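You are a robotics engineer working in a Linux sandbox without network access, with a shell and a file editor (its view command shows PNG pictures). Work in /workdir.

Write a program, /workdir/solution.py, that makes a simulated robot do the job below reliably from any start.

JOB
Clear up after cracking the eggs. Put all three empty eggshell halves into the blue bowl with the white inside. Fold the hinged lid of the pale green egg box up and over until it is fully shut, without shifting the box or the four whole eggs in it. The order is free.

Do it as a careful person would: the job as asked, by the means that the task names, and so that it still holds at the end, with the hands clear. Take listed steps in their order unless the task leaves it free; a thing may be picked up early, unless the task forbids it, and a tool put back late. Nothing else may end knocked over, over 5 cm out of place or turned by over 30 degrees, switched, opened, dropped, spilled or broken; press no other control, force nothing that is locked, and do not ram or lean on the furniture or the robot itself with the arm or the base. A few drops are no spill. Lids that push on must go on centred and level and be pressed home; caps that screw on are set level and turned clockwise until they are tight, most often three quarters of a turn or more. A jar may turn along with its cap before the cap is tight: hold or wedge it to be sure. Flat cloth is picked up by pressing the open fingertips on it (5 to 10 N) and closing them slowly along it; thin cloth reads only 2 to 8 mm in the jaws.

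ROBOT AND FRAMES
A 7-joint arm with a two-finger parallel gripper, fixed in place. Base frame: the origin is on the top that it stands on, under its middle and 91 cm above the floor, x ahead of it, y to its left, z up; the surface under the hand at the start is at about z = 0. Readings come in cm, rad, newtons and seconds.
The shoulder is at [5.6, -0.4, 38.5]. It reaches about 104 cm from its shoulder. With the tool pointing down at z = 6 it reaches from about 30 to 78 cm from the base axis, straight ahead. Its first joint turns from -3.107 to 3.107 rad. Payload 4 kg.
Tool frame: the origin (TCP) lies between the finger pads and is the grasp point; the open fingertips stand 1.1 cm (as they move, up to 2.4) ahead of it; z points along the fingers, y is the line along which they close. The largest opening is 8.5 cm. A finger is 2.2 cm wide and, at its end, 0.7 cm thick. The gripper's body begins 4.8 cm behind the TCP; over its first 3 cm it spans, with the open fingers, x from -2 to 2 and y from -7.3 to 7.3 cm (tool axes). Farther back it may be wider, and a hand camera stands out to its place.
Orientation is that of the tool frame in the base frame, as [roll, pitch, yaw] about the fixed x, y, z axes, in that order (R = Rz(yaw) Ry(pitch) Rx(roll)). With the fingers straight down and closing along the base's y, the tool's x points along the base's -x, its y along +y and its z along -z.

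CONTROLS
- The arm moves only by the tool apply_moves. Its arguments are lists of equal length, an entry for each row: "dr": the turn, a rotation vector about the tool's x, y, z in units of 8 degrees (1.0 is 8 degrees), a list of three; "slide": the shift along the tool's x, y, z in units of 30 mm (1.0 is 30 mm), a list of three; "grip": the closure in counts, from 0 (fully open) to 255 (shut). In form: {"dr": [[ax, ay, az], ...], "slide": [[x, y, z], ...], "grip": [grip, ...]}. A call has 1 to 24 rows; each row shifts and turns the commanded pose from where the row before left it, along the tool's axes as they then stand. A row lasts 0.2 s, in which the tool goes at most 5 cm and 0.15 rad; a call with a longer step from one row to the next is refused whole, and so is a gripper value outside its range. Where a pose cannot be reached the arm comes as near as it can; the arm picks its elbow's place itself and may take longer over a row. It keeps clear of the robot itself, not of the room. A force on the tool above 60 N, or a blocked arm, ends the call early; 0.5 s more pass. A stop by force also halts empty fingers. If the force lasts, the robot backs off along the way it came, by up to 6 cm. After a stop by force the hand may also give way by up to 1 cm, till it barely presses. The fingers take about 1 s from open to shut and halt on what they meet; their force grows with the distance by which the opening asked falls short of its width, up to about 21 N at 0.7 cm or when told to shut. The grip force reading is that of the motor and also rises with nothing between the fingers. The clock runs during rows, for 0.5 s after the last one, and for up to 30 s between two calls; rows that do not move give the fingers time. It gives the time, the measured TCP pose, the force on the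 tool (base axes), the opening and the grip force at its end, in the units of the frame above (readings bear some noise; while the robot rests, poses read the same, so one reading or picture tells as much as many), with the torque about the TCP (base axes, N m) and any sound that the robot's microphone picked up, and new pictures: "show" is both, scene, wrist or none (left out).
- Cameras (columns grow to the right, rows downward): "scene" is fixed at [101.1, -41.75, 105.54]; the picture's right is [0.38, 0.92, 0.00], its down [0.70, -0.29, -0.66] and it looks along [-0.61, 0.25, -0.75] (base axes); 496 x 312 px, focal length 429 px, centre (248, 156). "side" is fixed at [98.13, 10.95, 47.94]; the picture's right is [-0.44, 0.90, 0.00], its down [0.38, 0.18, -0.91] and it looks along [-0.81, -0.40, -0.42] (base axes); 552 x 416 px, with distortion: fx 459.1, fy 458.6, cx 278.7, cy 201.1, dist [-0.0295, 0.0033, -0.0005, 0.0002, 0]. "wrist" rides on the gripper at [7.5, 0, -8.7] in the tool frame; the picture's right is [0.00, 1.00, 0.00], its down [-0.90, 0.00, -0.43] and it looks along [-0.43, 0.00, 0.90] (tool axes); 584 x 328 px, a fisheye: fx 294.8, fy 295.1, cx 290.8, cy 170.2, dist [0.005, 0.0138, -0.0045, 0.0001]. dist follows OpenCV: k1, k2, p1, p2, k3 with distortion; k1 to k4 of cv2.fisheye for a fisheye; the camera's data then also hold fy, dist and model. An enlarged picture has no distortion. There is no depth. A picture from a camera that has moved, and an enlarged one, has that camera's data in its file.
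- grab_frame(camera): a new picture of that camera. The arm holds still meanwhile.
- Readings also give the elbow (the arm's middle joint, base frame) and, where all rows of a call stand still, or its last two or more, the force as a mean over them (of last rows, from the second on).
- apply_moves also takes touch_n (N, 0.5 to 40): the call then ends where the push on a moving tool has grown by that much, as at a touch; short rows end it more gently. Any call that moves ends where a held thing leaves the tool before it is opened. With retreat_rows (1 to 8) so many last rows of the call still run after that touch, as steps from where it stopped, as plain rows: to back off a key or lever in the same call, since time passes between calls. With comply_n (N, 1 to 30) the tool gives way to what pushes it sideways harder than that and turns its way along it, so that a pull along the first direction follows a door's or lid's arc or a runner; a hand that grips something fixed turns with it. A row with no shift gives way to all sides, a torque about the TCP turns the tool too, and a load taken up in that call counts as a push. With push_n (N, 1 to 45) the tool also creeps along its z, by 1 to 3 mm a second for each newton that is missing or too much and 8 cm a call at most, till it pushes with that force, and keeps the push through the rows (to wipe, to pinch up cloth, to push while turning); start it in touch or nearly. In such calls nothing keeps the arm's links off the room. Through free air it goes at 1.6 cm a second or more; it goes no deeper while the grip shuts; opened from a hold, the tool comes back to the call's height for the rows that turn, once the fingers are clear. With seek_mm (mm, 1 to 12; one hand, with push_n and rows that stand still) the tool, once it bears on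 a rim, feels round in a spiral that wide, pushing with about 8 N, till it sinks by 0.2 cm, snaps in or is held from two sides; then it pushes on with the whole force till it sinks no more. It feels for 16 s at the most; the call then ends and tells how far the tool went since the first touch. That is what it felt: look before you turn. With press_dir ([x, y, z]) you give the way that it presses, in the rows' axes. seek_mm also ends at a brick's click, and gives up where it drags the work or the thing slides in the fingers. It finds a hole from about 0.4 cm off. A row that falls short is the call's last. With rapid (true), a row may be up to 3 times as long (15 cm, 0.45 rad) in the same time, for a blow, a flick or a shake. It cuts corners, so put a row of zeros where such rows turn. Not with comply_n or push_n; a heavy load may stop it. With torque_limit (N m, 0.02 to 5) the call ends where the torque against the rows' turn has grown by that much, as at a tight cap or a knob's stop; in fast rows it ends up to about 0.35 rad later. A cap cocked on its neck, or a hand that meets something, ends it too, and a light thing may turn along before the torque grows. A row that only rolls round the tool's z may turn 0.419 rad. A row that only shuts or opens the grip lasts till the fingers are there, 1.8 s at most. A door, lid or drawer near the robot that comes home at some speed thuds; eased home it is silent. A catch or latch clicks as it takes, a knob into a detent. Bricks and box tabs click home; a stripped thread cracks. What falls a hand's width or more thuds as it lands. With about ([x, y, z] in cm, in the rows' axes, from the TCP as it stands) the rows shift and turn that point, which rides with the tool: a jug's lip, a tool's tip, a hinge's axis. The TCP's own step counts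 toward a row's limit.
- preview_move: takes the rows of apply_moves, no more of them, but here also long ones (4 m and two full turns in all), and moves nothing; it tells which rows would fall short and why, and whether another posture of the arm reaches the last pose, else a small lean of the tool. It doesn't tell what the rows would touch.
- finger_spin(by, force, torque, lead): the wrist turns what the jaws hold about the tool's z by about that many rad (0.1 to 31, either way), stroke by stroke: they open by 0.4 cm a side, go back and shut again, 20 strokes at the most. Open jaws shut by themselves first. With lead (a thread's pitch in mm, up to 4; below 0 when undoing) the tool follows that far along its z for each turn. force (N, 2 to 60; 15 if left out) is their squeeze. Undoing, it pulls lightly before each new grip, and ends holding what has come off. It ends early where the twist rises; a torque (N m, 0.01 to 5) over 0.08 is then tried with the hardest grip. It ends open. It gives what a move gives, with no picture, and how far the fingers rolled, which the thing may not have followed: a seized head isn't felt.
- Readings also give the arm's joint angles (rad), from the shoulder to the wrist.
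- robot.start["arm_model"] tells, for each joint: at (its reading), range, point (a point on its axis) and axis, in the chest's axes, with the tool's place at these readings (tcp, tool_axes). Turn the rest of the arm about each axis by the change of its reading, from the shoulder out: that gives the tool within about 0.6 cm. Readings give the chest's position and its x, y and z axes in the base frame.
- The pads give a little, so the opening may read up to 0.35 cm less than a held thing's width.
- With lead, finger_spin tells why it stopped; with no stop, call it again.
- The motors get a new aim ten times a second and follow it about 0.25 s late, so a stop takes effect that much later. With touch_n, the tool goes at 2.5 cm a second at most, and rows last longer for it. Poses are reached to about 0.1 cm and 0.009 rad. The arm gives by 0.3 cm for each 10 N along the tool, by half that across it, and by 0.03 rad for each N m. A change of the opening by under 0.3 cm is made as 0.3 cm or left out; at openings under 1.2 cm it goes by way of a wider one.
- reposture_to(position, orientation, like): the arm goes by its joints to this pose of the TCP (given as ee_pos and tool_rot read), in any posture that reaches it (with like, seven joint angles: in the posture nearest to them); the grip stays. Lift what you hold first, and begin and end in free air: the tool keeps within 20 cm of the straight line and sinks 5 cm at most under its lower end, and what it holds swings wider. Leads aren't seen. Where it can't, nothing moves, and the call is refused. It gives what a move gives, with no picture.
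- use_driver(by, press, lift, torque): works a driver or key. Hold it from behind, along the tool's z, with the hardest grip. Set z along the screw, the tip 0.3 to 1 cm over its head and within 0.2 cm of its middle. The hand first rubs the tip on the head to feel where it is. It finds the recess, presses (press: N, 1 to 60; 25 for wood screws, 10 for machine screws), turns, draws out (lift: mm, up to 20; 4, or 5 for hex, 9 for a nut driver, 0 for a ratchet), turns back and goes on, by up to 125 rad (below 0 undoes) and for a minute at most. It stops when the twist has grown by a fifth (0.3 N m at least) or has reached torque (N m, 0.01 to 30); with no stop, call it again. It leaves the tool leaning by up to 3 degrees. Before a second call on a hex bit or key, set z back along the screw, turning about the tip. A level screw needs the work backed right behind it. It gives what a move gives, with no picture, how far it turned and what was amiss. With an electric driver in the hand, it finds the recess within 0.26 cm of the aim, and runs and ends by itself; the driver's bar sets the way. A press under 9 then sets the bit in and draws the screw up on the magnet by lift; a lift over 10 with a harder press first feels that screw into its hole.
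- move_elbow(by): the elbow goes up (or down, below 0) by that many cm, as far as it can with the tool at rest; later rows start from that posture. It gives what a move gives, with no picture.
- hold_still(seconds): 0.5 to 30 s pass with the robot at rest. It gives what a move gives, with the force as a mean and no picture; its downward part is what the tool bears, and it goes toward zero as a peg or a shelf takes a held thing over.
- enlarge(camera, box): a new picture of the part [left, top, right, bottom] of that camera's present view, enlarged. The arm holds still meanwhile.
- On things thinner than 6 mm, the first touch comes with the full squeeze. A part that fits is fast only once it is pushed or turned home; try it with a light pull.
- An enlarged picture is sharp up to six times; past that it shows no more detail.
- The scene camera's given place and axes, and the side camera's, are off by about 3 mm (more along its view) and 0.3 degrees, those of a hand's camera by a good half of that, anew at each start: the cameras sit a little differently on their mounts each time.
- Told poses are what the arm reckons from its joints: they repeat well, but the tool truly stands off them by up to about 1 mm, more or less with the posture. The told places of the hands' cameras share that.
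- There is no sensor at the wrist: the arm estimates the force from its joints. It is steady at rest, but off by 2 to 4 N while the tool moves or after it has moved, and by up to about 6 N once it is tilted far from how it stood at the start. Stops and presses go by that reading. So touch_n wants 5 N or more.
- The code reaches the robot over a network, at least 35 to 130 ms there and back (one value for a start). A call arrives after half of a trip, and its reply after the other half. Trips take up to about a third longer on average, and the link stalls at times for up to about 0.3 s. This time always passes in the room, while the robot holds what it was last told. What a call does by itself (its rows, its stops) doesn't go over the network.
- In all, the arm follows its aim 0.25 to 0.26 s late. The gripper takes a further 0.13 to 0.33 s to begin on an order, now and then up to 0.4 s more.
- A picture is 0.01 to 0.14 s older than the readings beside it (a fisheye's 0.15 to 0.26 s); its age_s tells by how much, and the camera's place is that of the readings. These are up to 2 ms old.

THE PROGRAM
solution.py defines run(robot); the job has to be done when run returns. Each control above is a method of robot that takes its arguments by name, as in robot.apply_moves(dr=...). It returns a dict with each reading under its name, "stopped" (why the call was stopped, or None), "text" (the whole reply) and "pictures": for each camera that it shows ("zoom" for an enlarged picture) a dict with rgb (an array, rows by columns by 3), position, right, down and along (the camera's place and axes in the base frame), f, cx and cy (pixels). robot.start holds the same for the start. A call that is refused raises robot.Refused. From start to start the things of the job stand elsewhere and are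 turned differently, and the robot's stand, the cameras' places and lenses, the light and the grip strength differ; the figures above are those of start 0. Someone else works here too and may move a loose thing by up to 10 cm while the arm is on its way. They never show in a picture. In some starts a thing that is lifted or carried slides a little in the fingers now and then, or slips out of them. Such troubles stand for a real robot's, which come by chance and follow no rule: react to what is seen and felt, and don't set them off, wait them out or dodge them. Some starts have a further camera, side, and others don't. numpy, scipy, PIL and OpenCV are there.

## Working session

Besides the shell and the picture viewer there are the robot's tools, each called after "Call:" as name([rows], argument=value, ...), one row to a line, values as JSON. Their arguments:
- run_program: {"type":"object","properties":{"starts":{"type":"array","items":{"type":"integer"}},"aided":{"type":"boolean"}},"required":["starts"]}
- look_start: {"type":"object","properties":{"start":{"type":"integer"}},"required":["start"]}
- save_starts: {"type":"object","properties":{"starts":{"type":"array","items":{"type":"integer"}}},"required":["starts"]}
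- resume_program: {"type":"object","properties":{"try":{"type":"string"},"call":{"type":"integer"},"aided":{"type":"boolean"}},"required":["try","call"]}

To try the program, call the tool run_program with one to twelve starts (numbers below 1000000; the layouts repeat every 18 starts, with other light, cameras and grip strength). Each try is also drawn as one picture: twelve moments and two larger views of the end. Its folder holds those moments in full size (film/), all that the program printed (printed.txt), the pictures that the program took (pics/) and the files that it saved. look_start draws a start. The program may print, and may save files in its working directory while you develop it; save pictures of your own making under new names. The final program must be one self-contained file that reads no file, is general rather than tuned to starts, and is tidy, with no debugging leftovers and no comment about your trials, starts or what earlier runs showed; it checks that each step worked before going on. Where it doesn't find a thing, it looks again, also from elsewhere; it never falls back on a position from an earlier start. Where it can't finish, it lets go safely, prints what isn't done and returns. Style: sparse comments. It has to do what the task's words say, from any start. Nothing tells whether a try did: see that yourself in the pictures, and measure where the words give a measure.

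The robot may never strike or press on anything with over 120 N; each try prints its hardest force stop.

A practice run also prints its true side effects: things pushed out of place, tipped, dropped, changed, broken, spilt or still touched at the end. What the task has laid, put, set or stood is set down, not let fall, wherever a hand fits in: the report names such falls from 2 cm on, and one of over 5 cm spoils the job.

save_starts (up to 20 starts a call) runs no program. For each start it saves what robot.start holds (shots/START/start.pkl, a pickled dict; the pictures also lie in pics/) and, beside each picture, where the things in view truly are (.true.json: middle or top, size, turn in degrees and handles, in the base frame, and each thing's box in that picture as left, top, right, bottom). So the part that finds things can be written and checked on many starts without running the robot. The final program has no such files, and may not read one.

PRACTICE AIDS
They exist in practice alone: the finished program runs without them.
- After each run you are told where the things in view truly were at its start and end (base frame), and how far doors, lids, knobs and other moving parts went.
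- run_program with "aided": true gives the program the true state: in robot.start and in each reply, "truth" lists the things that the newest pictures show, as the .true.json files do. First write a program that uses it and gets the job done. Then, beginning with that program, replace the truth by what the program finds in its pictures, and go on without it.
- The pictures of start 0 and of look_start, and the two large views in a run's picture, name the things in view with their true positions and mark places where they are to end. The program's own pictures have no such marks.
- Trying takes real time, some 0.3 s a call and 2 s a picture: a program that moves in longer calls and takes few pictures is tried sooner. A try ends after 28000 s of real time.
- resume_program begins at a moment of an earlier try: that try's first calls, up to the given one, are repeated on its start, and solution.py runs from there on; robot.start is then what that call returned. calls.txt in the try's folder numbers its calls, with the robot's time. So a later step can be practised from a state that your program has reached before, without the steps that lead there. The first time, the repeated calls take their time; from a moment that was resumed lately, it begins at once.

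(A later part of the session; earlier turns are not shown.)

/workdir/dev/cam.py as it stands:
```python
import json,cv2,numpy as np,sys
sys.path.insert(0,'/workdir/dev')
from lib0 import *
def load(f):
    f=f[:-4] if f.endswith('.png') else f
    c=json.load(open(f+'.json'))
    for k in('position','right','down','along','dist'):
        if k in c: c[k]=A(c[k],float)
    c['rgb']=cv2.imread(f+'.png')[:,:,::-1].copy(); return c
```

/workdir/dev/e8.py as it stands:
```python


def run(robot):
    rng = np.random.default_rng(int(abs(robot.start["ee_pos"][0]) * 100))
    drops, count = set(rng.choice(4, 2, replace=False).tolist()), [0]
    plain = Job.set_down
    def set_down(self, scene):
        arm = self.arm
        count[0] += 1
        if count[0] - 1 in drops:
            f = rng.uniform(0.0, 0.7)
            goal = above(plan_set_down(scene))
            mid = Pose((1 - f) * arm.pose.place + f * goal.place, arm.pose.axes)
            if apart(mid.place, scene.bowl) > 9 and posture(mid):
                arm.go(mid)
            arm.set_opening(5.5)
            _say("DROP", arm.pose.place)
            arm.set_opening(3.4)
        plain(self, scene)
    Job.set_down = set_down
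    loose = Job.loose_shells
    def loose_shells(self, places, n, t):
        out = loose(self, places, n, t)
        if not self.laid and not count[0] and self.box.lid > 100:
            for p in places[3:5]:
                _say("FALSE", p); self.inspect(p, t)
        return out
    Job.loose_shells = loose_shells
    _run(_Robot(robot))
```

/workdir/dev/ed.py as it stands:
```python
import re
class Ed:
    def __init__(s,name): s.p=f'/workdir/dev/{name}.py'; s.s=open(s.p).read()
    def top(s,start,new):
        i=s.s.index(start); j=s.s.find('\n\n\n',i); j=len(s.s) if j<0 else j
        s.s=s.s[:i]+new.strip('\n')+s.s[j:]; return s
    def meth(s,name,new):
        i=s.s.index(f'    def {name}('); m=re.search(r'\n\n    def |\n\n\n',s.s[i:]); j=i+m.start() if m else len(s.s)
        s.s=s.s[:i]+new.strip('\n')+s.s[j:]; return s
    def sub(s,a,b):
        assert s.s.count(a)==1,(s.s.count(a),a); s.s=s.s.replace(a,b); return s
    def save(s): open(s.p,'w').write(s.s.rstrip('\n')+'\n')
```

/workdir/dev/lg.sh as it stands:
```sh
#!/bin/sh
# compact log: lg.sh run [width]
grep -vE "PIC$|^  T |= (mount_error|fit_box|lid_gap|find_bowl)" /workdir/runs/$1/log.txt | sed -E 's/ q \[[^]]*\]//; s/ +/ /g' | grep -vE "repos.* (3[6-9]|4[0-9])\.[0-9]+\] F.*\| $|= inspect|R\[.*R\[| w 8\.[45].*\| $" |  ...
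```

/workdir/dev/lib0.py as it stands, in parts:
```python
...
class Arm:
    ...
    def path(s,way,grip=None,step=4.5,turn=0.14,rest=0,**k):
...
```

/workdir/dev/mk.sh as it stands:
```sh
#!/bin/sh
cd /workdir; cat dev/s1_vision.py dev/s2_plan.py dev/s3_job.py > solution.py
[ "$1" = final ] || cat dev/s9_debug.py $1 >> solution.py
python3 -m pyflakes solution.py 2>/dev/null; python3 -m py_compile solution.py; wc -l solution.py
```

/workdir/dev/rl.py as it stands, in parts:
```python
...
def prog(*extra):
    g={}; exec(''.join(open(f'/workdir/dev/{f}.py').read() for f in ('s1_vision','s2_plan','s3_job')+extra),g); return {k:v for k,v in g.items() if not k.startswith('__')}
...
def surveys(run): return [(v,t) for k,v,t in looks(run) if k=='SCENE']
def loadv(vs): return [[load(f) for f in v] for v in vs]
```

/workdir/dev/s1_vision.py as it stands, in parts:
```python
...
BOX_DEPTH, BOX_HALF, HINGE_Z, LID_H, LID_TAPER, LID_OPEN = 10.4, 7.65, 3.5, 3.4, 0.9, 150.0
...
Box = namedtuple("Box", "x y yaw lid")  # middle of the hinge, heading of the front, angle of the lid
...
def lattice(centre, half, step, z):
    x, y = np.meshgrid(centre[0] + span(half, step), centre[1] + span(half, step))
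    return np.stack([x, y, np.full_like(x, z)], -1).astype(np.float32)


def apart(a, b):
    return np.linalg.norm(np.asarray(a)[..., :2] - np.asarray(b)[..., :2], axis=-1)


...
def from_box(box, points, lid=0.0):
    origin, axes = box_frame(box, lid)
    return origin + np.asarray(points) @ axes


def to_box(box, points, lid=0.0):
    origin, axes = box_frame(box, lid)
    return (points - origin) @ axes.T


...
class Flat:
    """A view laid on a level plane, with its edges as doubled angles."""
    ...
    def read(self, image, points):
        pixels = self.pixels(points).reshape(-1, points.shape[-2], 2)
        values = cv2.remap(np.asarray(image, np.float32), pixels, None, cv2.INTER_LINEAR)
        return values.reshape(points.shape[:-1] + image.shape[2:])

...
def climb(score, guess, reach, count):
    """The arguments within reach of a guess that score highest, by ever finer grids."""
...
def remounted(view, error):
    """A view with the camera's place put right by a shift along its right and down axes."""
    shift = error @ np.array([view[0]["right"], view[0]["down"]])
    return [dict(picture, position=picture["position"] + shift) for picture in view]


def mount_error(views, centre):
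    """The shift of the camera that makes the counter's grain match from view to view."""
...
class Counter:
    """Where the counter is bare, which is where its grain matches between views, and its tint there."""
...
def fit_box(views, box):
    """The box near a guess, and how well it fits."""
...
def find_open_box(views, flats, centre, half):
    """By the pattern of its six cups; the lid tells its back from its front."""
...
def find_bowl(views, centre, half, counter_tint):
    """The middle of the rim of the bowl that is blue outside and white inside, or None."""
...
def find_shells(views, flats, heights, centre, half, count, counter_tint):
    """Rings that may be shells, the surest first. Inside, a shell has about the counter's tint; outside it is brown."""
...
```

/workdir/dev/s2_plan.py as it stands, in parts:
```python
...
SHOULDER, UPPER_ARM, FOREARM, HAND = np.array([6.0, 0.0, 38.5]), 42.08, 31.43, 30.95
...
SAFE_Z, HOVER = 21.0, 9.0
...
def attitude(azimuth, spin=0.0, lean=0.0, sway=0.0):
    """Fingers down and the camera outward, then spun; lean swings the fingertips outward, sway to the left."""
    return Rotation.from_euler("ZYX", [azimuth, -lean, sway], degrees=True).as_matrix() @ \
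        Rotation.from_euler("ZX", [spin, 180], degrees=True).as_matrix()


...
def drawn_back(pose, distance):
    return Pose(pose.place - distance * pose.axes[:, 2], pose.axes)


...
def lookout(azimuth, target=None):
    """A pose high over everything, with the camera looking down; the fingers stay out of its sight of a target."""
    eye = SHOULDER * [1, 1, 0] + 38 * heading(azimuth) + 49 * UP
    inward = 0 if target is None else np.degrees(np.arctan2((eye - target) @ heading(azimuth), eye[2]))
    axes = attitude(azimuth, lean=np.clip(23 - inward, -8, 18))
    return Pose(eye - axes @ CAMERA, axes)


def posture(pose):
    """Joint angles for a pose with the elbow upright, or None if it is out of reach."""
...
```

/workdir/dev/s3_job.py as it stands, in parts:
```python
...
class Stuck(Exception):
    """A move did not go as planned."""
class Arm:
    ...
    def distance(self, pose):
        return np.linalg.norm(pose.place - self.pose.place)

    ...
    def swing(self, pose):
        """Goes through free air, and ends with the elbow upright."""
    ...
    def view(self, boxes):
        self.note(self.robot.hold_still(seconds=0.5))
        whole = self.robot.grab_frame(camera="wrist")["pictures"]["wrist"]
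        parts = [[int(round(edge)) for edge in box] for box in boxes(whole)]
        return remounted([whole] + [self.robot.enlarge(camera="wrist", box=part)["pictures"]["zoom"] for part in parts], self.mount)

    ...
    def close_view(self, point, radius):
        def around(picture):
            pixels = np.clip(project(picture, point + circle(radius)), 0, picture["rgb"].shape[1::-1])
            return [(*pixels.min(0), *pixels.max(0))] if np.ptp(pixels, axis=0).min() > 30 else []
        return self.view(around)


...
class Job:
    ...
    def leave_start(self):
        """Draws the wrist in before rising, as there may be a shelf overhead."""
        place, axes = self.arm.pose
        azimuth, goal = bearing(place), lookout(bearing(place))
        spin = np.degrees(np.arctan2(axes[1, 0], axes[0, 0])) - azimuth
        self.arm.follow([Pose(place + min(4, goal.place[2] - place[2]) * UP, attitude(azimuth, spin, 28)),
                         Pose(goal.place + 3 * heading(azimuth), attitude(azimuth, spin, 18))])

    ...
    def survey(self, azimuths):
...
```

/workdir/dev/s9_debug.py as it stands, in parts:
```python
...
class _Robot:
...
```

```bash
cd /workdir && dev/lg.sh 023_start1022 170 | awk '/DROP/{exit} {print}' | awk '/plan_grasp/{f=1} f' | head -60; echo; dev/lg.sh 023_start1021 200 | awk '/plan_lid/{f=1} f' | head -22; grep fit_box runs/023_start1021/log.txt | head -4
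```

```text
 = plan_grasp P[48.56 -6.82 5.61]z[-0. -0. -1.]
215 apply 1 t 224.6 [39.12, -5.27, 38.42] F [0.2, -1.2, -1.0] w 6.24 0.2 | 
216 repos 0 t 227.1 [48.59, -6.81, 21.02] F [-0.6, -0.4, 0.5] w 6.24 0.0 | 
217 apply 2 t 228.3 [48.48, -6.82, 14.59] F [-0.6, 0.0, -0.1] w 6.24 0.1 | 
 = find_shells [R[48.52 -6.77 5.21]0.86]
221 apply 1 t 230.4 [48.55, -6.74, 12.05] F [-0.9, -0.6, 0.7] w 6.24 0.0 | 
222 apply 17 6 t 234.5 [48.58, -6.75, 5.63] F [-1.6, -1.0, -0.6] w 6.24 0.0 | 
223 apply 1 t 236.9 [48.58, -6.75, 5.64] F [-1.6, -1.0, -0.4] w 3.98 19.7 | 
224 apply 5 t 238.7 [48.49, -6.67, 21.06] F [-0.5, -2.4, 0.7] w 3.98 20.3 | 
 ~ egg shell [48.4 -6.7 19.1] 1
 = plan_set_down P[ 20.74 -22.33 3.79]z[-0.08 0.12 -0.99]
225 repos 0 t 241.8 [21.39, -23.41, 21.0] F [-1.8, -1.7, 0.7] w 3.98 20.3 | 
 ~ egg shell [ 21.1 -23.1 19.1] 8
229 apply 4 t 244.7 [21.24, -23.07, 10.69] F [-0.4, -1.4, 0.8] w 3.98 20.3 | 
 ~ egg shell [ 21. -22.8 8.8] 8
230 apply 20 6 t 248.9 [20.73, -22.31, 4.21] F [0.0, -2.9, 2.4] w 3.98 19.7 | stopped in row 18: the force on the tool changed by as much as was asked; the commanded pose
 ~ egg shell [ 20.5 -22.1 2.4] 6
231 apply 1 t 249.8 [20.72, -22.31, 4.53] F [-1.0, -1.0, 1.4] w 3.98 20.1 | 
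 ~ egg shell [ 20.5 -22. 2.7] 6
232 apply 1 t 251.0 [20.73, -22.35, 4.52] F [-1.7, -2.0, 0.6] w 4.84 0.1 | 
 ~ egg shell [ 20.4 -22. 2.4] 5
233 apply 5 t 252.7 [21.42, -23.44, 21.06] F [-0.7, 0.2, 0.7] w 4.84 0.0 | 
 = SCENE S box B[ 45.84 -24.07 0.4 0. ] bowl [ 21.96 -24.17 6.7 ] loose [[17.58 6.65 2.46] [18.91 -9.72 2.75]] binned [[ 20.47 -22.02 2.84]]
 = plan_grasp P[17.89 6.83 2.78]z[-0.35 -0.2 -0.91]
285 apply 1 t 299.1 [35.1, 16.67, 38.38] F [-1.7, -0.7, -0.4] w 6.24 0.0 | 
286 repos 0 t 301.2 [20.98, 8.61, 20.96] F [-0.2, -0.7, 0.1] w 6.24 0.1 | 
287 apply 3 t 302.5 [21.14, 8.68, 11.03] F [-1.5, -1.3, 0.4] w 6.24 0.0 | 
 = find_shells [R[17.55 6.69 2.46]0.66]
291 apply 1 t 304.7 [20.15, 8.25, 8.76] F [-0.6, -0.6, 2.0] w 6.24 0.1 | 
292 apply 17 6 t 308.8 [17.89, 6.92, 2.76] F [0.5, 0.0, 0.9] w 6.24 0.0 | 
293 apply 1 t 310.8 [17.88, 6.89, 2.86] F [-1.3, 0.0, 0.5] w 3.98 20.0 | 
294 apply 6 t 312.7 [21.08, 8.73, 21.06] F [0.7, -0.5, 0.3] w 3.94 19.3 | 
 ~ egg shell [20.7 8.4 19.7] 7
 = plan_set_down P[ 24.31 -24.03 3.8 ]z[-0. 0. -1.]
295 apply 4 t 314.5 [22.52, -6.36, 20.93] F [-1.4, -0.6, 0.1] w 3.94 19.3 | 
 ~ egg shell [22.1 -6.7 19.6] 7
296 apply 1 t 315.7 [22.52, -6.34, 20.93] F [-1.4, -0.5, 0.1] w 5.5 0.0 | ['heard: thud']
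 ~ egg shell [24.5 -8.4 1.4] 28

 = plan_lid 1
153 apply 1 t 134.2 [31.63, -21.69, 38.38] F [-1.2, -0.3, 0.1] w 0.17 0.0 | 
154 repos 0 t 140.6 [30.74, -14.4, 20.99] F [-0.7, -1.5, -0.2] w 0.17 0.1 | 
155 apply 3 t 141.9 [30.61, -14.42, 9.93] F [0.1, -4.4, -1.4] w 0.17 0.2 | 
159 apply 22 6 t 148.4 [31.08, -20.0, 3.69] F [-0.5, -2.2, 0.5] w 0.17 0.1 | 
160 apply 24 12 t 154.4 [37.52, -21.01, 14.32] F [-0.7, -2.5, -1.0] w 0.17 0.1 | 
 ~ egg box lid [ 39.1 -29.8 9.2] 78.0
 ~ egg box [ 45.6 -29.2 1.7] 0
161 apply 21 12 t 160.2 [48.15, -26.2, 11.08] F [-0.7, -2.6, -0.9] w 0.17 0.1 | ['heard: click']
 ~ egg box lid [ 45. -29.8 5.9] -0.0
 ~ egg box [ 44.9 -29.8 1.7] 0
162 apply 15 6 t 162.9 [48.19, -26.26, 9.47] F [-0.2, -3.8, 0.2] w 0.13 0.0 | stopped in row 11: the force on the tool changed by as much as was asked; the commanded pose now lies on the row's line, a
163 apply 7 t 165.0 [48.14, -26.26, 31.49] F [-0.8, -2.9, 0.2] w 0.17 0.0 | 
 = SCENE S box B[ 39.98 -29.01 -3.73 0. ] bowl [ 16.57 -26.74 6.7 ] loose [[ 41.04 -12.41 5.21] [ 16.26 -11. 2.94] [26.22 -5.74 3.09]] binned []
 = plan_grasp P[ 41.04 -12.41 5.61]z[-0. -0. -1.]
215 apply 1 t 217.7 [37.63, -11.19, 38.41] F [2.0, -0.6, -0.7] w 6.24 0.1 | 
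216 repos 0 t 219.8 [41.04, -12.39, 20.91] F [-0.8, 0.2, 0.8] w 6.24 0.0 | 
217 apply 2 t 220.8 [40.99, -12.45, 14.68] F [-0.8, 0.0, -1.0] w 6.24 0.2 | 
 = find_shells [R[ 41.16 -12.29 5.21]0.90]
221 apply 1 t 222.7 [41.16, -12.31, 12.09] F [0.7, -1.0, -1.5] w 6.24 0.0 | 
222 apply 17 6 t 226.6 [41.16, -12.28, 5.63] F [0.6, -0.5, 0.2] w 6.24 0.1 | 
223 apply 1 t 228.4 [41.16, -12.28, 5.62] F [0.4, -0.5, 0.4] w 3.97 19.9 | 
  = fit_box [B[ 40.3  -28.83   0.   150.  ] 0.77]
  = fit_box [B[  50.82  -28.69 -179.67  150.  ] 0.59]
  = fit_box [B[ 40.58 -28.2   -0.8  150.  ] 0.49]
  = fit_box [B[ 22.07 -13.64  91.67 150.  ] 0.13]
```

```bash
cd /workdir && dev/lg.sh 023_start1022 220 | awk '/DROP/{f=1} f' | awk '/plan_grasp/{g=1} g' | head -18; python3 - <<'EOF'
import re,glob,numpy as np,json
np.set_printoptions(precision=2,suppress=True)
for d in sorted(glob.glob('/workdir/runs/02[23]_*')):
    try: L=open(d+'/log.txt').read().split('\n')
    except: continue
    fits=[];k=None
    for i,l in enumerate(L):
        if '= plan_lid' in l and 'None' not in l: k=i;break
    sv=[l for l in L[:k] if 'SCENE' in l][-1]; sv=np.array(re.search(r'B\[([^]]*)\]',sv).group(1).split(),float)
    hv=[l for l in L[k:] if 'fit_box' in l][0]; f=float(hv.split()[-1][:-1]); hv=np.array(re.search(r'B\[([^]]*)\]',hv).group(1).split(),float)
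    B=[np.array(re.search(r'\[([^]]*)\]',l).group(1).split(),float) for l in L if '~ egg box [' in l]
    yaws=[t['yaw'] for l in L if l.startswith('  T ') for t in json.loads(l[4:]) if t['name']=='egg box']
    a=np.radians(yaws[0]-90); R=np.array([[np.cos(a),np.sin(a)],[-np.sin(a),np.cos(a)]]); h=B[0][:2]-5.3*R[0]
    print(d[-10:],'survey',R@(sv[:2]-h),round(sv[2]-yaws[0]+90,1),'hover',R@(hv[:2]-h),round(hv[2]-yaws[0]+90,1),f,'moved',B[-1]-B[0],yaws[-1]-yaws[0])
EOF
```

```text
 = plan_grasp P[24.17 -7.7 2.58]z[-0.19 0.08 -0.98]
370 apply 1 t 397.1 [36.93, -13.06, 38.43] F [-0.1, -1.4, 0.3] w 6.24 0.1 | 
371 repos 0 t 399.0 [25.88, -8.44, 20.99] F [-0.3, -1.2, 1.0] w 6.24 0.1 | 
372 apply 3 t 400.4 [25.86, -8.42, 11.38] F [-0.5, -1.8, 2.0] w 6.24 0.0 | 
 = find_shells [R[23.97 -7.53 1.46]0.55]
376 apply 1 t 402.6 [25.33, -8.06, 8.93] F [-0.8, -1.9, 1.0] w 6.24 0.2 | 
377 apply 17 6 t 406.6 [24.1, -7.56, 2.55] F [-1.4, 0.6, 0.6] w 6.24 0.0 | 
378 apply 1 t 412.2 [24.11, -7.56, 2.56] F [-0.9, 0.0, 1.5] w 3.67 3.9 | 
379 apply 1 t 413.4 [24.1, -7.57, 2.57] F [-0.9, 0.0, 1.5] w 3.67 19.6 | 
380 apply 6 t 415.4 [25.86, -8.35, 21.09] F [-2.1, 0.2, 0.2] w 3.67 19.5 | 
 ~ egg shell [25.7 -8.7 19.9] 41
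 = plan_set_down P[ 24.27 -23.99 3.8 ]z[-0. 0. -1.]
381 repos 0 t 422.8 [24.52, -23.58, 20.99] F [-2.1, -0.7, 0.5] w 2.15 0.3 | the held thing left the tool; the commanded pose is now the measured one ['heard: thud', 'stopped: the held thing left the tool; the commanded p
 ~ egg shell [ 23.6 -24.3 2.2] 4
 = find_shells []
 = SCENE S box B[ 45.87 -23.91 -0.67 0. ] bowl [ 21.94 -24.11 6.7 ] loose [[18.91 -9.72 2.75]] binned [[ 20.44 -22.04 3.75] [ 23.64 -24.41 3.4 ]]
 = plan_grasp P[19.14 -9.89 3.11]z[-0.25 0.19 -0.95]
453 apply 1 t 491.0 [32.79, -20.21, 38.37] F [-0.5, -0.4, 0.0] w 6.2 0.0 | 
22_start36 survey [ 0.05 -0.48] -0.2 hover [-0.15 -0.45] 0.3 0.67 moved [0. 0. 0.] 0.0
22_start37 survey [ 0.13 -0.23] 0.0 hover [ 0.06 -0.28] 0.1 0.66 moved [0. 0. 0.] 0.0
22_start41 survey [0.36 0.15] 0.3 hover [ 0.42 -0.17] 0.9 0.68 moved [0. 0. 0.] 1.0
22_start42 survey [0.13 0.17] 0.2 hover [0.19 0.12] 0.3 0.6 moved [0. 0. 0.] 0.0
22_start43 survey [ 0.29 -0.26] 0.0 hover [ 0.09 -0.35] 0.5 0.7 moved [0. 0. 0.] 1.0
22_start46 survey [-0.07 -0.03] -0.3 hover [-0.18  0.09] 0.2 0.68 moved [0. 0. 0.] 0.0
22_start53 survey [-0.12 -0.12] -0.3 hover [-0.23  0.  ] 0.6 0.7 moved [0. 0. 0.] 0.0
_start1010 survey [0.   0.15] 0.0 hover [0.03 0.3 ] 0.5 0.67 moved [0. 0. 0.] 0.0
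_start1012 survey [ 0.14 -0.21] -0.2 hover [-0.02 -0.33] 0.6 0.69 moved [0. 0. 0.] 0.0
_start1015 survey [-0.12  0.  ] -0.2 hover [-0.31  0.08] 0.3 0.69 moved [0. 0. 0.] 0.0
_start1016 survey [ 0.02 -0.03] -0.2 hover [-0.06  0.25] 0.0 0.67 moved [0. 0. 0.] 0.0
_start1019 survey [-0.38  0.05] -0.2 hover [-0.23  0.4 ] -0.6 0.55 moved [0. 0. 0.] 0.0
_start1020 survey [ 0.37 -0.28] 0.0 hover [ 0.05 -0.63] 1.0 0.62 moved [0. 0. 0.] 2.0
_start1021 survey [-0.4   0.17] 0.0 hover [-0.12  0.8 ] -0.8 0.49 moved [-1.1 -0.8  0. ] 12.0
_start1022 survey [ 0.08 -0.17] -0.2 hover [-0.12 -0.12] 0.3 0.67 moved [0. 0. 0.] 0.0
```

```bash
cd /workdir/dev
cat > t13.py <<'EOF'
from rl import *
import cv2
globals().update(prog())
out=[]
for run,k in (('023_start1019',2),('023_start1021',4)):
    vs,T=surveys(run)[k]; V=loadv(vs)
    e=mount_error(V,(24,-18)); V=[remounted(v,e) for v in V]
    c=Counter(V,(24,-18),46)
    F=[Flat(v,(24,-18),46,.2,0.) for v in V]
    img=np.median([np.where(f.seen[...,None],np.exp(f.colour)-8,np.nan) for f in F],0)
    img=np.nan_to_num(np.nanmedian([np.where(f.seen[...,None],np.exp(f.colour)-8,np.nan) for f in F],0))
    img=np.clip(img*1.3,0,255); img[c.bare>0]=img[c.bare>0]*[.6,1,.6]+[0,50,0]
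    out.append(np.clip(img,0,255).astype(np.uint8)[::-1])
cv2.imwrite('v.png',cv2.resize(np.hstack(out),None,fx=1.4,fy=1.4)[...,::-1])
EOF
python3 t13.py 2>/dev/null
```

```text
(no output)
```

View /workdir/dev/v.png

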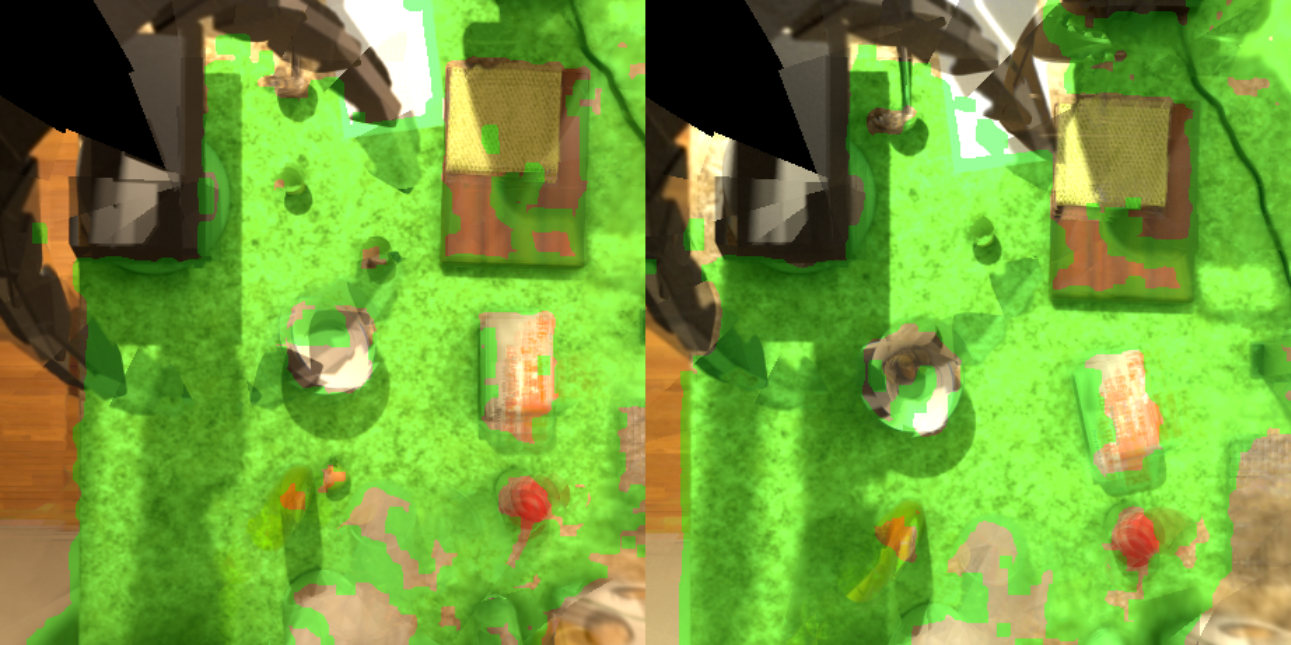

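```bash
cd /workdir/dev && cat > /tmp/edit3.py <<'EOF'
import sys; sys.path.insert(0,'/workdir/dev')
from ed import Ed
e=Ed('s1_vision')
e.sub("from scipy.spatial","from scipy.optimize import minimize\nfrom scipy.spatial")
e.sub("UP = np.array([0.0, 0.0, 1.0])\n","UP = np.array([0.0, 0.0, 1.0])\nAXES = (\"right\", \"down\", \"along\")\n")
e.sub('for axis in ("right", "down", "along"))','for axis in AXES)')
e.top('def remounted(','''
def mount_offset(view, error):
    """The shift and turn of a camera that sits off by an error: along its three axes, and about the last."""
    axes = np.array([view[0][axis] for axis in AXES])
    return np.float32(error[:3] @ axes), np.float32(Rotation.from_rotvec(np.radians(error[3]) * axes[2]).as_matrix())


def remounted(view, error):
    shift, turn = mount_offset(view, error)
    return [dict(picture, position=picture["position"] + shift, **{axis: turn @ picture[axis] for axis in AXES})
            for picture in view]
''')
e.top('def mount_error(','''
def mount_error(views, centre):
    """The error of the camera's mount that makes the counter's grain match from view to view."""
    flats, points = [Flat(view, centre, 31, 0.12, 0.0) for view in views], lattice(centre, 30, 0.3, 0)
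    grains = [flat.grain() for flat in flats]

    def match(error):
        offsets = [mount_offset(view, error) for view in views]
        seen = np.array([flat.read(grain, flat.eye + (points - flat.eye - shift) @ turn)
                         for flat, grain, (shift, turn) in zip(flats, grains, offsets)])
        return float((seen[1:] * seen[:-1]).sum() + (seen[2:] * seen[:-2]).sum())

    guess = climb(lambda trials: [match(trial) for trial in trials], np.zeros(4), (0.75, 0.75, 0, 0), 7)
    start = dict(initial_simplex=guess + 0.3 * np.eye(5, 4), xatol=0.01, fatol=np.inf)
    return minimize(lambda error: -match(error), guess, method="Nelder-Mead", options=start).x
''')
e.save()
e=Ed('s2_plan')
e.sub("def lookout(azimuth, target=None):","def lookout(azimuth, target=None, twist=0.0):")
e.sub("axes = attitude(azimuth, lean=np.clip","axes = attitude(azimuth + twist, lean=np.clip")
e.save()
e=Ed('s3_job')
e.sub("np.zeros(2)","np.zeros(4)")
e.meth('tour','''
    def tour(self, poses, look):
        """The views from a row of poses, beginning at its nearer end."""
        views = []
        for pose in poses[::1 if self.arm.distance(poses[0]) < self.arm.distance(poses[-1]) else -1]:
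            self.arm.swing(pose)
            views.append(look())
        return views
''')
e.sub("views = self.tour(azimuths, arm.wide_view)","views = self.tour([lookout(azimuth, twist=15 * (-1) ** i) for i, azimuth in enumerate(azimuths)], arm.wide_view)")
e.sub("self.tour(azimuths, lambda: self.arm.close_view(place, 7), place)","self.tour([lookout(azimuth, place) for azimuth in azimuths], lambda: self.arm.close_view(place, 7))")
e.sub('''        if box.lid == LID_OPEN:
            box, fit = fit_box([arm.close_view(from_box(box, (0, 0, 0)), 13)], box)
            if fit < 0.45:
                raise Stuck("the egg box is not where it was")
''','''        if box.lid == LID_OPEN and fit_box([arm.close_view(from_box(box, (0, 0, 0)), 13)], box)[1] < 0.38:
            raise Stuck("the egg box is not where it was")
''')
e.save()
EOF
python3 /tmp/edit3.py && cat > e9.py <<'EOF'


def run(robot):
    job = Job(_Robot(robot))
    job.leave_start()
    job.loose_shells = lambda places, n, t: places[:3]
    job.survey(job.SWEEPS[0])
EOF
./mk.sh dev/e9.py; python3 - <<'EOF'
import sys; sys.path.insert(0,'/workdir/dev')
from rl import *
import time
globals().update(prog())
V=loadv(surveys('023_start1021')[0][0]); t=time.time(); print(mount_error(V,(24,-18)),time.time()-t)
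for az in (-112,-55,21):
    for tw in (15,-15): p=lookout(az,twist=tw); print(az,tw,np.array(posture(p)),drawn_back(p,HAND).place)
EOF
```

```text
934 solution.py
[-0.06 -0.02  0.1   0.07] 3.442221164703369
-112 15 [-2.1  -0.1   0.    2.08 -0.16  0.88  0.49] [ -6.53 -21.33  67.84]
-112 -15 [-1.81 -0.1   0.    2.08  0.16  0.88 -0.49] [  0.2  -24.05  67.84]
-55 15 [-1.11 -0.1   0.    2.08 -0.16  0.88  0.49] [ 17.06 -22.12  67.84]
-55 -15 [-0.81 -0.1   0.    2.08  0.16  0.88 -0.49] [ 23.   -17.96  67.84]
21 15 [ 0.22 -0.1   0.    2.08 -0.16  0.88  0.49] [30.14  5.38 67.84]
21 -15 [ 0.51 -0.1   0.    2.08  0.16  0.88 -0.49] [27.54 12.15 67.84]
```

Call:
run_program(starts=[1021,1020,1019,36,41,43], aided=true)

```text
start 1021: the program ran to its end; ended at 50 s after 51 calls; force stops 0; side effects: none; picture: runs/024_start1021/film.png
truly, at the start (base frame, cm): egg shell middle [41.4, -12.5, 3.7], turned 31.0 degrees; egg bowl middle [16.7, -26.9, 3.4], turned 70.0 degrees; egg shell middle [16.5, -11.1, 1.3], turned 18.0 degrees; egg shell middle [26.4, -5.8, 1.4], turned -172.0 degrees; egg box lid middle [34.8, -29.0, 4.1], turned to 150.0 degrees (shut 0.0, open 150.0); egg middle [48.5, -29.0, 3.2], turned -155.0 degrees; egg middle [43.5, -29.0, 3.1], turned -95.0 degrees; egg box middle [46.0, -29.0, 1.7], turned 90.0 degrees; egg middle [48.4, -34.1, 3.1], turned 85.0 degrees; waffle iron plug middle [71.5, -19.7, 6.2], turned 180.0 degrees; egg middle [43.5, -34.1, 3.2], turned 144.0 degrees; cutting board middle [46.5, -1.2, 1.1], turned 178.0 degrees; dishcloth middle [44.8, 5.1, 2.8], its own corners [[52.8, 12.1, 2.5], [37.8, 12.8, 2.5], [37.4, 12.2, 3.1], [52.5, 11.9, 3.1]], 53% lying open; waffle iron lid middle [50.0, 16.5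, 19.5], turned to 122.0 degrees (shut 0.0, open 122.0); dial middle [47.0, -47.0, 4.8], turned to 0.0 degrees (shut 0.0, open 355.0); waffle iron cord middle [64.3, 2.4, 0.5]
truly, at the end (base frame, cm): egg shell middle [41.4, -12.5, 3.7], turned 31.0 degrees; egg bowl middle [16.7, -26.9, 3.4], turned 70.0 degrees; egg shell middle [16.5, -11.1, 1.3], turned 18.0 degrees; egg shell middle [26.4, -5.8, 1.4], turned -172.0 degrees; egg box lid middle [34.8, -29.0, 4.1], turned to 150.0 degrees (shut 0.0, open 150.0); cane syrup bottle flip lid middle [15.4, -47.0, 17.1], turned to -0.0 degrees (shut 0.0, open 150.0); cane syrup bottle middle [15.5, -47.0, 8.3], turned -100.0 degrees
truly, parts that move: egg box lid turns from 0 (shut) to 150 (open) degrees: 150 at the start, 150 to 150 on the way, 150 at the end; waffle iron lid turns from 0 (shut) to 122 (open) degrees: 122 at the start, 122 to 122 on the way, 122 at the end; dial turns from 0 (shut) to 355 (open) degrees: 0 at the start, 0 to 0 on the way, 0 at the end; cane syrup bottle flip lid turns from 0 (shut) to 150 (open) degrees: -0 at the start, -0 to -0 on the way, -0 at the end

start 1020: the program ran to its end; ended at 50 s after 51 calls; force stops 0; side effects: none; picture: runs/024_start1020/film.png
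truly, at the start (base frame, cm): egg shell middle [46.6, -5.4, 3.7], turned 139.0 degrees; egg bowl middle [15.3, -21.5, 3.4], turned -11.0 degrees; egg shell middle [26.4, 5.1, 1.3], turned -100.0 degrees; egg shell middle [34.3, 4.1, 1.4], turned 76.0 degrees; egg box lid middle [39.8, -24.0, 4.1], turned to 150.0 degrees (shut 0.0, open 150.0); waffle iron lid middle [55.0, 21.5, 19.5], turned to 122.0 degrees (shut 0.0, open 122.0); cutting board middle [51.5, 3.8, 1.1], turned 178.0 degrees; dishcloth middle [49.8, 10.1, 2.8], its own corners [[57.8, 17.1, 2.5], [42.8, 17.8, 2.5], [42.4, 17.2, 3.1], [57.5, 16.9, 3.1]], 53% lying open; waffle iron plug middle [76.5, -14.7, 6.2], turned 180.0 degrees; egg middle [53.5, -24.0, 3.2], turned -155.0 degrees; egg middle [48.5, -24.0, 3.1], turned -95.0 degrees; waffle iron cord middle [69.3, 7.4, 0.5]; egg box middle [51.0, -24.0, 1.7], turned 90.0 degrees; egg middle [53.4, -29.1, 3.1], turned 85.0 degrees; egg middle [48.5, -29.1, 3.2], turned 144.0 degrees
truly, at the end (base frame, cm): egg shell middle [46.6, -5.4, 3.7], turned 139.0 degrees; egg bowl middle [15.3, -21.5, 3.4], turned -11.0 degrees; egg shell middle [26.4, 5.1, 1.3], turned -100.0 degrees; egg shell middle [34.3, 4.1, 1.4], turned 76.0 degrees; egg box lid middle [39.8, -24.0, 4.1], turned to 150.0 degrees (shut 0.0, open 150.0); cane syrup bottle flip lid middle [20.4, -42.0, 17.1], turned to -0.0 degrees (shut 0.0, open 150.0); cane syrup bottle middle [20.5, -42.0, 8.3], turned -100.0 degrees
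truly, parts that move: egg box lid turns from 0 (shut) to 150 (open) degrees: 150 at the start, 150 to 150 on the way, 150 at the end; waffle iron lid turns from 0 (shut) to 122 (open) degrees: 122 at the start, 122 to 122 on the way, 122 at the end; cane syrup bottle flip lid turns from 0 (shut) to 150 (open) degrees: -0 at the start, -0 to -0 on the way, -0 at the end; dial turns from 0 (shut) to 355 (open) degrees: 0 at the start, 0 to 0 on the way, 0 at the end

start 1019: the program ran to its end; ended at 50 s after 51 calls; force stops 0; side effects: none; picture: runs/024_start1019/film.png
truly, at the start (base frame, cm): egg shell middle [45.8, -7.7, 3.7], turned 129.0 degrees; egg bowl middle [25.1, -21.3, 3.4], turned 6.0 degrees; egg shell middle [32.2, -8.5, 1.3], turned -108.0 degrees; egg shell middle [20.4, 1.5, 1.4], turned 144.0 degrees; egg box lid middle [39.8, -24.0, 4.1], turned to 150.0 degrees (shut 0.0, open 150.0); egg middle [53.5, -24.0, 3.2], turned -155.0 degrees; egg middle [48.5, -24.0, 3.1], turned -95.0 degrees; egg box middle [51.0, -24.0, 1.7], turned 90.0 degrees; egg middle [53.4, -29.1, 3.1], turned 85.0 degrees; egg middle [48.5, -29.1, 3.2], turned 144.0 degrees; waffle iron lid middle [55.0, 21.5, 19.5], turned to 122.0 degrees (shut 0.0, open 122.0); waffle iron plug middle [76.5, -14.7, 6.2], turned 180.0 degrees; cutting board middle [51.5, 3.8, 1.1], turned 178.0 degrees; dishcloth middle [49.8, 10.1, 2.8], its own corners [[57.8, 17.1, 2.5], [42.8, 17.8, 2.5], [42.4, 17.2, 3.1], [57.5, 16.9, 3.1]], 53% lying open; dial middle [52.0, -42.0, 4.8], turned to 0.0 degrees (shut 0.0, open 355.0)
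truly, at the end (base frame, cm): egg shell middle [45.8, -7.7, 3.7], turned 129.0 degrees; egg bowl middle [25.1, -21.3, 3.4], turned 6.0 degrees; egg shell middle [32.2, -8.5, 1.3], turned -108.0 degrees; egg shell middle [20.4, 1.5, 1.4], turned 144.0 degrees; egg box lid middle [39.8, -24.0, 4.1], turned to 150.0 degrees (shut 0.0, open 150.0); cane syrup bottle flip lid middle [20.4, -42.0, 17.1], turned to -0.0 degrees (shut 0.0, open 150.0); cane syrup bottle middle [20.5, -42.0, 8.3], turned -100.0 degrees
truly, parts that move: egg box lid turns from 0 (shut) to 150 (open) degrees: 150 at the start, 150 to 150 on the way, 150 at the end; waffle iron lid turns from 0 (shut) to 122 (open) degrees: 122 at the start, 122 to 122 on the way, 122 at the end; dial turns from 0 (shut) to 355 (open) degrees: 0 at the start, 0 to 0 on the way, 0 at the end; cane syrup bottle flip lid turns from 0 (shut) to 150 (open) degrees: -0 at the start, -0 to -0 on the way, -0 at the end

start 36: the program ran to its end; ended at 51 s after 51 calls; force stops 0; side effects: none; picture: runs/024_start36/film.png
truly, at the start (base frame, cm): egg shell middle [53.5, -3.0, 3.7], turned 89.0 degrees; egg bowl middle [21.1, -23.4, 3.4], turned 89.0 degrees; egg shell middle [17.5, -12.2, 1.3], turned 98.0 degrees; egg shell middle [34.7, -11.6, 1.4], turned -18.0 degrees; egg box lid middle [39.8, -24.0, 4.1], turned to 150.0 degrees (shut 0.0, open 150.0); egg middle [53.5, -24.0, 3.2], turned -155.0 degrees; egg middle [48.5, -24.0, 3.1], turned -95.0 degrees; egg middle [53.4, -29.1, 3.1], turned 85.0 degrees; egg middle [48.5, -29.1, 3.2], turned 144.0 degrees; egg box middle [51.0, -24.0, 1.7], turned 90.0 degrees; dial middle [52.0, -42.0, 4.8], turned to 0.0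 degrees (shut 0.0, open 355.0); waffle iron plug middle [76.5, -14.7, 6.2], turned 180.0 degrees; kitchen timer middle [52.0, -42.0, 1.7], turned -150.0 degrees; cutting board middle [51.5, 3.8, 1.1], turned 178.0 degrees; measuring jug middle [34.0, -45.0, 7.3], turned 20.0 degrees; cane syrup bottle flip lid middle [20.4, -42.0, 17.1], turned to -0.0 degrees (shut 0.0, open 150.0)
truly, at the end (base frame, cm): egg shell middle [53.5, -3.0, 3.7], turned 89.0 degrees; egg bowl middle [21.1, -23.4, 3.4], turned 89.0 degrees; egg shell middle [17.5, -12.2, 1.3], turned 98.0 degrees; egg shell middle [34.7, -11.6, 1.4], turned -18.0 degrees; egg box lid middle [39.8, -24.0, 4.1], turned to 150.0 degrees (shut 0.0, open 150.0); cane syrup bottle flip lid middle [20.4, -42.0, 17.1], turned to -0.0 degrees (shut 0.0, open 150.0); cane syrup bottle middle [20.5, -42.0, 8.3], turned -100.0 degrees
truly, parts that move: egg box lid turns from 0 (shut) to 150 (open) degrees: 150 at the start, 150 to 150 on the way, 150 at the end; dial turns from 0 (shut) to 355 (open) degrees: 0 at the start, 0 to 0 on the way, 0 at the end; cane syrup bottle flip lid turns from 0 (shut) to 150 (open) degrees: -0 at the start, -0 to -0 on the way, -0 at the end; waffle iron lid turns from 0 (shut) to 122 (open) degrees: 122 at the start, 122 to 122 on the way, 122 at the end

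start 41: the program ran to its end; ended at 54 s after 51 calls; force stops 0; side effects: none; picture: runs/024_start41/film.png
truly, at the start (base frame, cm): egg shell middle [48.4, -1.8, 3.7], turned 148.0 degrees; egg bowl middle [19.4, -23.7, 3.4], turned -161.0 degrees; egg shell middle [22.8, -9.9, 1.3], turned 59.0 degrees; egg shell middle [16.8, -2.5, 1.4], turned -150.0 degrees; egg box lid middle [39.8, -24.0, 4.1], turned to 150.0 degrees (shut 0.0, open 150.0); cane syrup bottle flip lid middle [20.4, -42.0, 17.1], turned to -0.0 degrees (shut 0.0, open 150.0); egg middle [48.5, -29.1, 3.2], turned 144.0 degrees; dial middle [52.0, -42.0, 4.8], turned to 0.0 degrees (shut 0.0, open 355.0); egg middle [48.5, -24.0, 3.1], turned -95.0 degrees; measuring jug middle [34.0, -45.0, 7.3], turned 20.0 degrees; egg middle [53.4, -29.1, 3.1], turned 85.0 degrees; egg middle [53.5, -24.0, 3.2], turned -155.0 degrees; egg box middle [51.0, -24.0, 1.7], turned 90.0 degrees; kitchen timer middle [52.0, -42.0, 1.7], turned -150.0 degrees; cane syrup bottle middle [20.5, -42.0, 8.3], turned -100.0 degrees; lid middle [49.0, -60.0, 9.5], turned -170.0 degrees
truly, at the end (base frame, cm): egg shell middle [48.4, -1.8, 3.7], turned 148.0 degrees; egg bowl middle [19.4, -23.7, 3.4], turned -161.0 degrees; egg shell middle [22.8, -9.9, 1.3], turned 59.0 degrees; egg shell middle [16.8, -2.5, 1.4], turned -150.0 degrees; egg box lid middle [39.8, -24.0, 4.1], turned to 150.0 degrees (shut 0.0, open 150.0); cane syrup bottle flip lid middle [20.4, -42.0, 17.1], turned to -0.0 degrees (shut 0.0, open 150.0); cane syrup bottle middle [20.5, -42.0, 8.3], turned -100.0 degrees
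truly, parts that move: egg box lid turns from 0 (shut) to 150 (open) degrees: 150 at the start, 150 to 150 on the way, 150 at the end; cane syrup bottle flip lid turns from 0 (shut) to 150 (open) degrees: -0 at the start, -0 to -0 on the way, -0 at the end; dial turns from 0 (shut) to 355 (open) degrees: 0 at the start, 0 to 0 on the way, 0 at the end; waffle iron lid turns from 0 (shut) to 122 (open) degrees: 122 at the start, 122 to 122 on the way, 122 at the end

start 43: the program ran to its end; ended at 47 s after 51 calls; force stops 0; side effects: none; picture: runs/024_start43/film.png
truly, at the start (base frame, cm): egg shell middle [34.1, -44.9, 3.7], turned 49.0 degrees; egg bowl middle [0.0, -33.4, 3.4], turned -42.0 degrees; egg shell middle [5.3, -22.7, 1.3], turned -41.0 degrees; egg shell middle [18.1, -25.9, 1.4], turned 70.0 degrees; egg box lid middle [11.2, -45.2, 4.1], turned to 150.0 degrees (shut 0.0, open 150.0); cane syrup bottle flip lid middle [-15.2, -44.2, 17.1], turned to -0.0 degrees (shut 0.0, open 150.0); measuring jug middle [-7.8, -55.9, 7.3], turned -25.0 degrees; cane syrup bottle middle [-15.2, -44.2, 8.3], turned -145.0 degrees; egg middle [13.7, -54.8, 3.2], turned 99.0 degrees; egg middle [17.3, -51.3, 3.1], turned -140.0 degrees; kitchen roll middle [-24.7, -58.7, 11.5], turned 135.0 degrees; dial middle [7.1, -66.5, 4.8], turned to 0.0 degrees (shut 0.0, open 355.0); egg middle [17.3, -58.3, 3.1], turned 40.0 degrees; egg box middle [19.1, -53.0, 1.7], turned 45.0 degrees; egg middle [20.9, -54.8, 3.2], turned 160.0 degrees; kitchen timer middle [7.1, -66.5, 1.7], turned 165.0 degrees
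truly, at the end (base frame, cm): egg shell middle [34.1, -44.9, 3.7], turned 49.0 degrees; egg bowl middle [0.0, -33.4, 3.4], turned -42.0 degrees; egg shell middle [5.3, -22.7, 1.3], turned -41.0 degrees; egg shell middle [18.1, -25.9, 1.4], turned 70.0 degrees; egg box lid middle [11.2, -45.2, 4.1], turned to 150.0 degrees (shut 0.0, open 150.0); batter bowl middle [51.8, 14.4, 4.5], turned 135.0 degrees; batter ladle middle [31.0, 2.3, 3.0], turned -135.0 degrees; paper towel middle [39.8, -6.8, 0.0], its own corners [[54.2, -0.2, 0.0], [42.3, 8.9, 0.0], [25.3, -13.3, 0.0], [37.2, -22.4, 0.0]], 100% lying open; waffle iron lid middle [54.1, -23.7, 19.5], turned to 122.0 degrees (shut 0.0, open 122.0)
truly, parts that move: egg box lid turns from 0 (shut) to 150 (open) degrees: 150 at the start, 150 to 150 on the way, 150 at the end; cane syrup bottle flip lid turns from 0 (shut) to 150 (open) degrees: -0 at the start, -0 to -0 on the way, -0 at the end; dial turns from 0 (shut) to 355 (open) degrees: 0 at the start, 0 to 0 on the way, 0 at the end; waffle iron lid turns from 0 (shut) to 122 (open) degrees: 122 at the start, 122 to 122 on the way, 122 at the end
```

```bash
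cd /workdir/dev && cat > t14.py <<'EOF'
from rl import *
from multiprocessing import Pool
globals().update(prog())
def job(run):
    vs,T=surveys(run)[0]; V0=loadv(vs); e=mount_error(V0,(24,-18)); out=f'{run[9:]} e{e}'
    for V in (V0,[remounted(v,e) for v in V0]):
        area=((24.,-18.),46.); counter,flats=Counter(V,*area),[Flat(v,*area,.1,HINGE_Z) for v in V]
        b,f=find_open_box(V,flats,*area); t=[x for x in T if x['name']=='egg box'][0]
        err=to_box(Box(*t['centre'][:2],t['yaw']-90,0),np.array([b.x,b.y,3.5]))+[5.3,0,0]
        bowl=find_bowl(V,*area,counter.tint); tb=[x for x in T if x['name']=='egg bowl'][0]['centre']
        R=find_shells(V,flats,np.arange(1.4,6),*area,30,counter.tint)
        out+=f'\n    box{err[:2]}{b.yaw-t["yaw"]+90:.1f} {f:.2f} bowl{(bowl-tb)[:2]}'
        for s in [x for x in T if x['name']=='egg shell']:
            r=min(R,key=lambda r:apart(r.middle,s['centre'])); out+=f' {r.middle-[*s["centre"][:2],s["foot_top_z"][1]]}{r.score:.2f}'
    return out
if __name__=='__main__':
    for o in Pool(2).map(job,[os.path.basename(d) for d in sorted(glob.glob('/workdir/runs/%s_*'%sys.argv[1]))]): print(o)
EOF
python3 t14.py 024
```

```text
1019 e[ 0.11 -0.05 -0.46  0.19]
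    box[-0.2  0. ]0.0 0.76 bowl[-0.05 -0.15] [-0.09 -0.16 -0.4 ]0.87 [-0.08 -0.06 -0.45]0.79 [-0.14 -0.14 -0.48]0.77
    box[-0.07 -0.35]-0.2 0.82 bowl[-0.13 -0.28] [-0.02 -0.34 -0.05]0.89 [-0.05 -0.16 -0.11]0.81 [-0.11 -0.19 -0.14]0.78
1020 e[ 0.02  0.01  0.44 -0.08]
    box[ 0.13 -0.09]0.2 0.83 bowl[-0.04 -0.08] [ 0.02 -0.07  0.35]0.88 [-0.02  0.03  0.26]0.82 [-0.03 -0.08  0.25]0.83
    box[-0.1  -0.03]0.0 0.81 bowl[0.06 0.02] [-0.04 -0.08 -0.01]0.88 [-0.08 -0.   -0.05]0.84 [-0.07 -0.1  -0.06]0.84
1021 e[-0.07 -0.37 -0.54  0.01]
    box[-0.44  0.17]-0.2 0.74 bowl[-0.24  0.14] [-0.44 -0.04 -0.19]0.79 [-0.3  -0.05  0.01]0.74 [-0.19 -0.13  0.1 ]0.81
    box[ 0.05 -0.15]0.0 0.81 bowl[-0.05 -0.17] [-0.01 -0.13 -0.07]0.81 [-0.13 -0.14  0.05]0.79 [-0.   -0.12 -0.06]0.86
36 e[ 0.22  0.32  0.25 -0.14]
    box[ 0.33 -0.33]-0.2 0.78 bowl[ 0.2 -0.3] [ 0.4  -0.16 -0.09]0.80 [ 0.2  -0.22 -0.3 ]0.72 [ 0.12 -0.2  -0.29]0.71
    box[-0.1 -0.2]-0.2 0.81 bowl[-0.12 -0.19] [-0.08 -0.24  0.  ]0.91 [-0.06 -0.26 -0.09]0.86 [-0.17 -0.2   0.04]0.74
41 e[-0.16  0.17  0.35  0.38]
    box[ 0.24 -0.12]0.5 0.80 bowl[-0.11 -0.13] [ 0.22  0.06 -0.25]0.83 [-0.1  -0.18 -0.05]0.68 [-0.04 -0.18  0.04]0.73
    box[-0.12  0.05]-0.2 0.82 bowl[-0.07  0.06] [ 0.06  0.02 -0.19]0.89 [-0.07  0.07 -0.05]0.81 [-0.01  0.07 -0.12]0.84
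43 e[ 0.09  0.03  0.21 -0.14]
    box[ 0.19 -0.07]0.0 0.83 bowl[ 0.02 -0.11] [ 0.07 -0.16  0.1 ]0.80 [ 0.18 -0.11  0.1 ]0.77 [ 0.07 -0.14  0.1 ]0.78
    box[ 0.08 -0.01]0.0 0.82 bowl[ 0.02 -0.07] [ 0.02 -0.12 -0.05]0.83 [ 0.06 -0.08 -0.05]0.82 [-0.01 -0.16 -0.04]0.82
```

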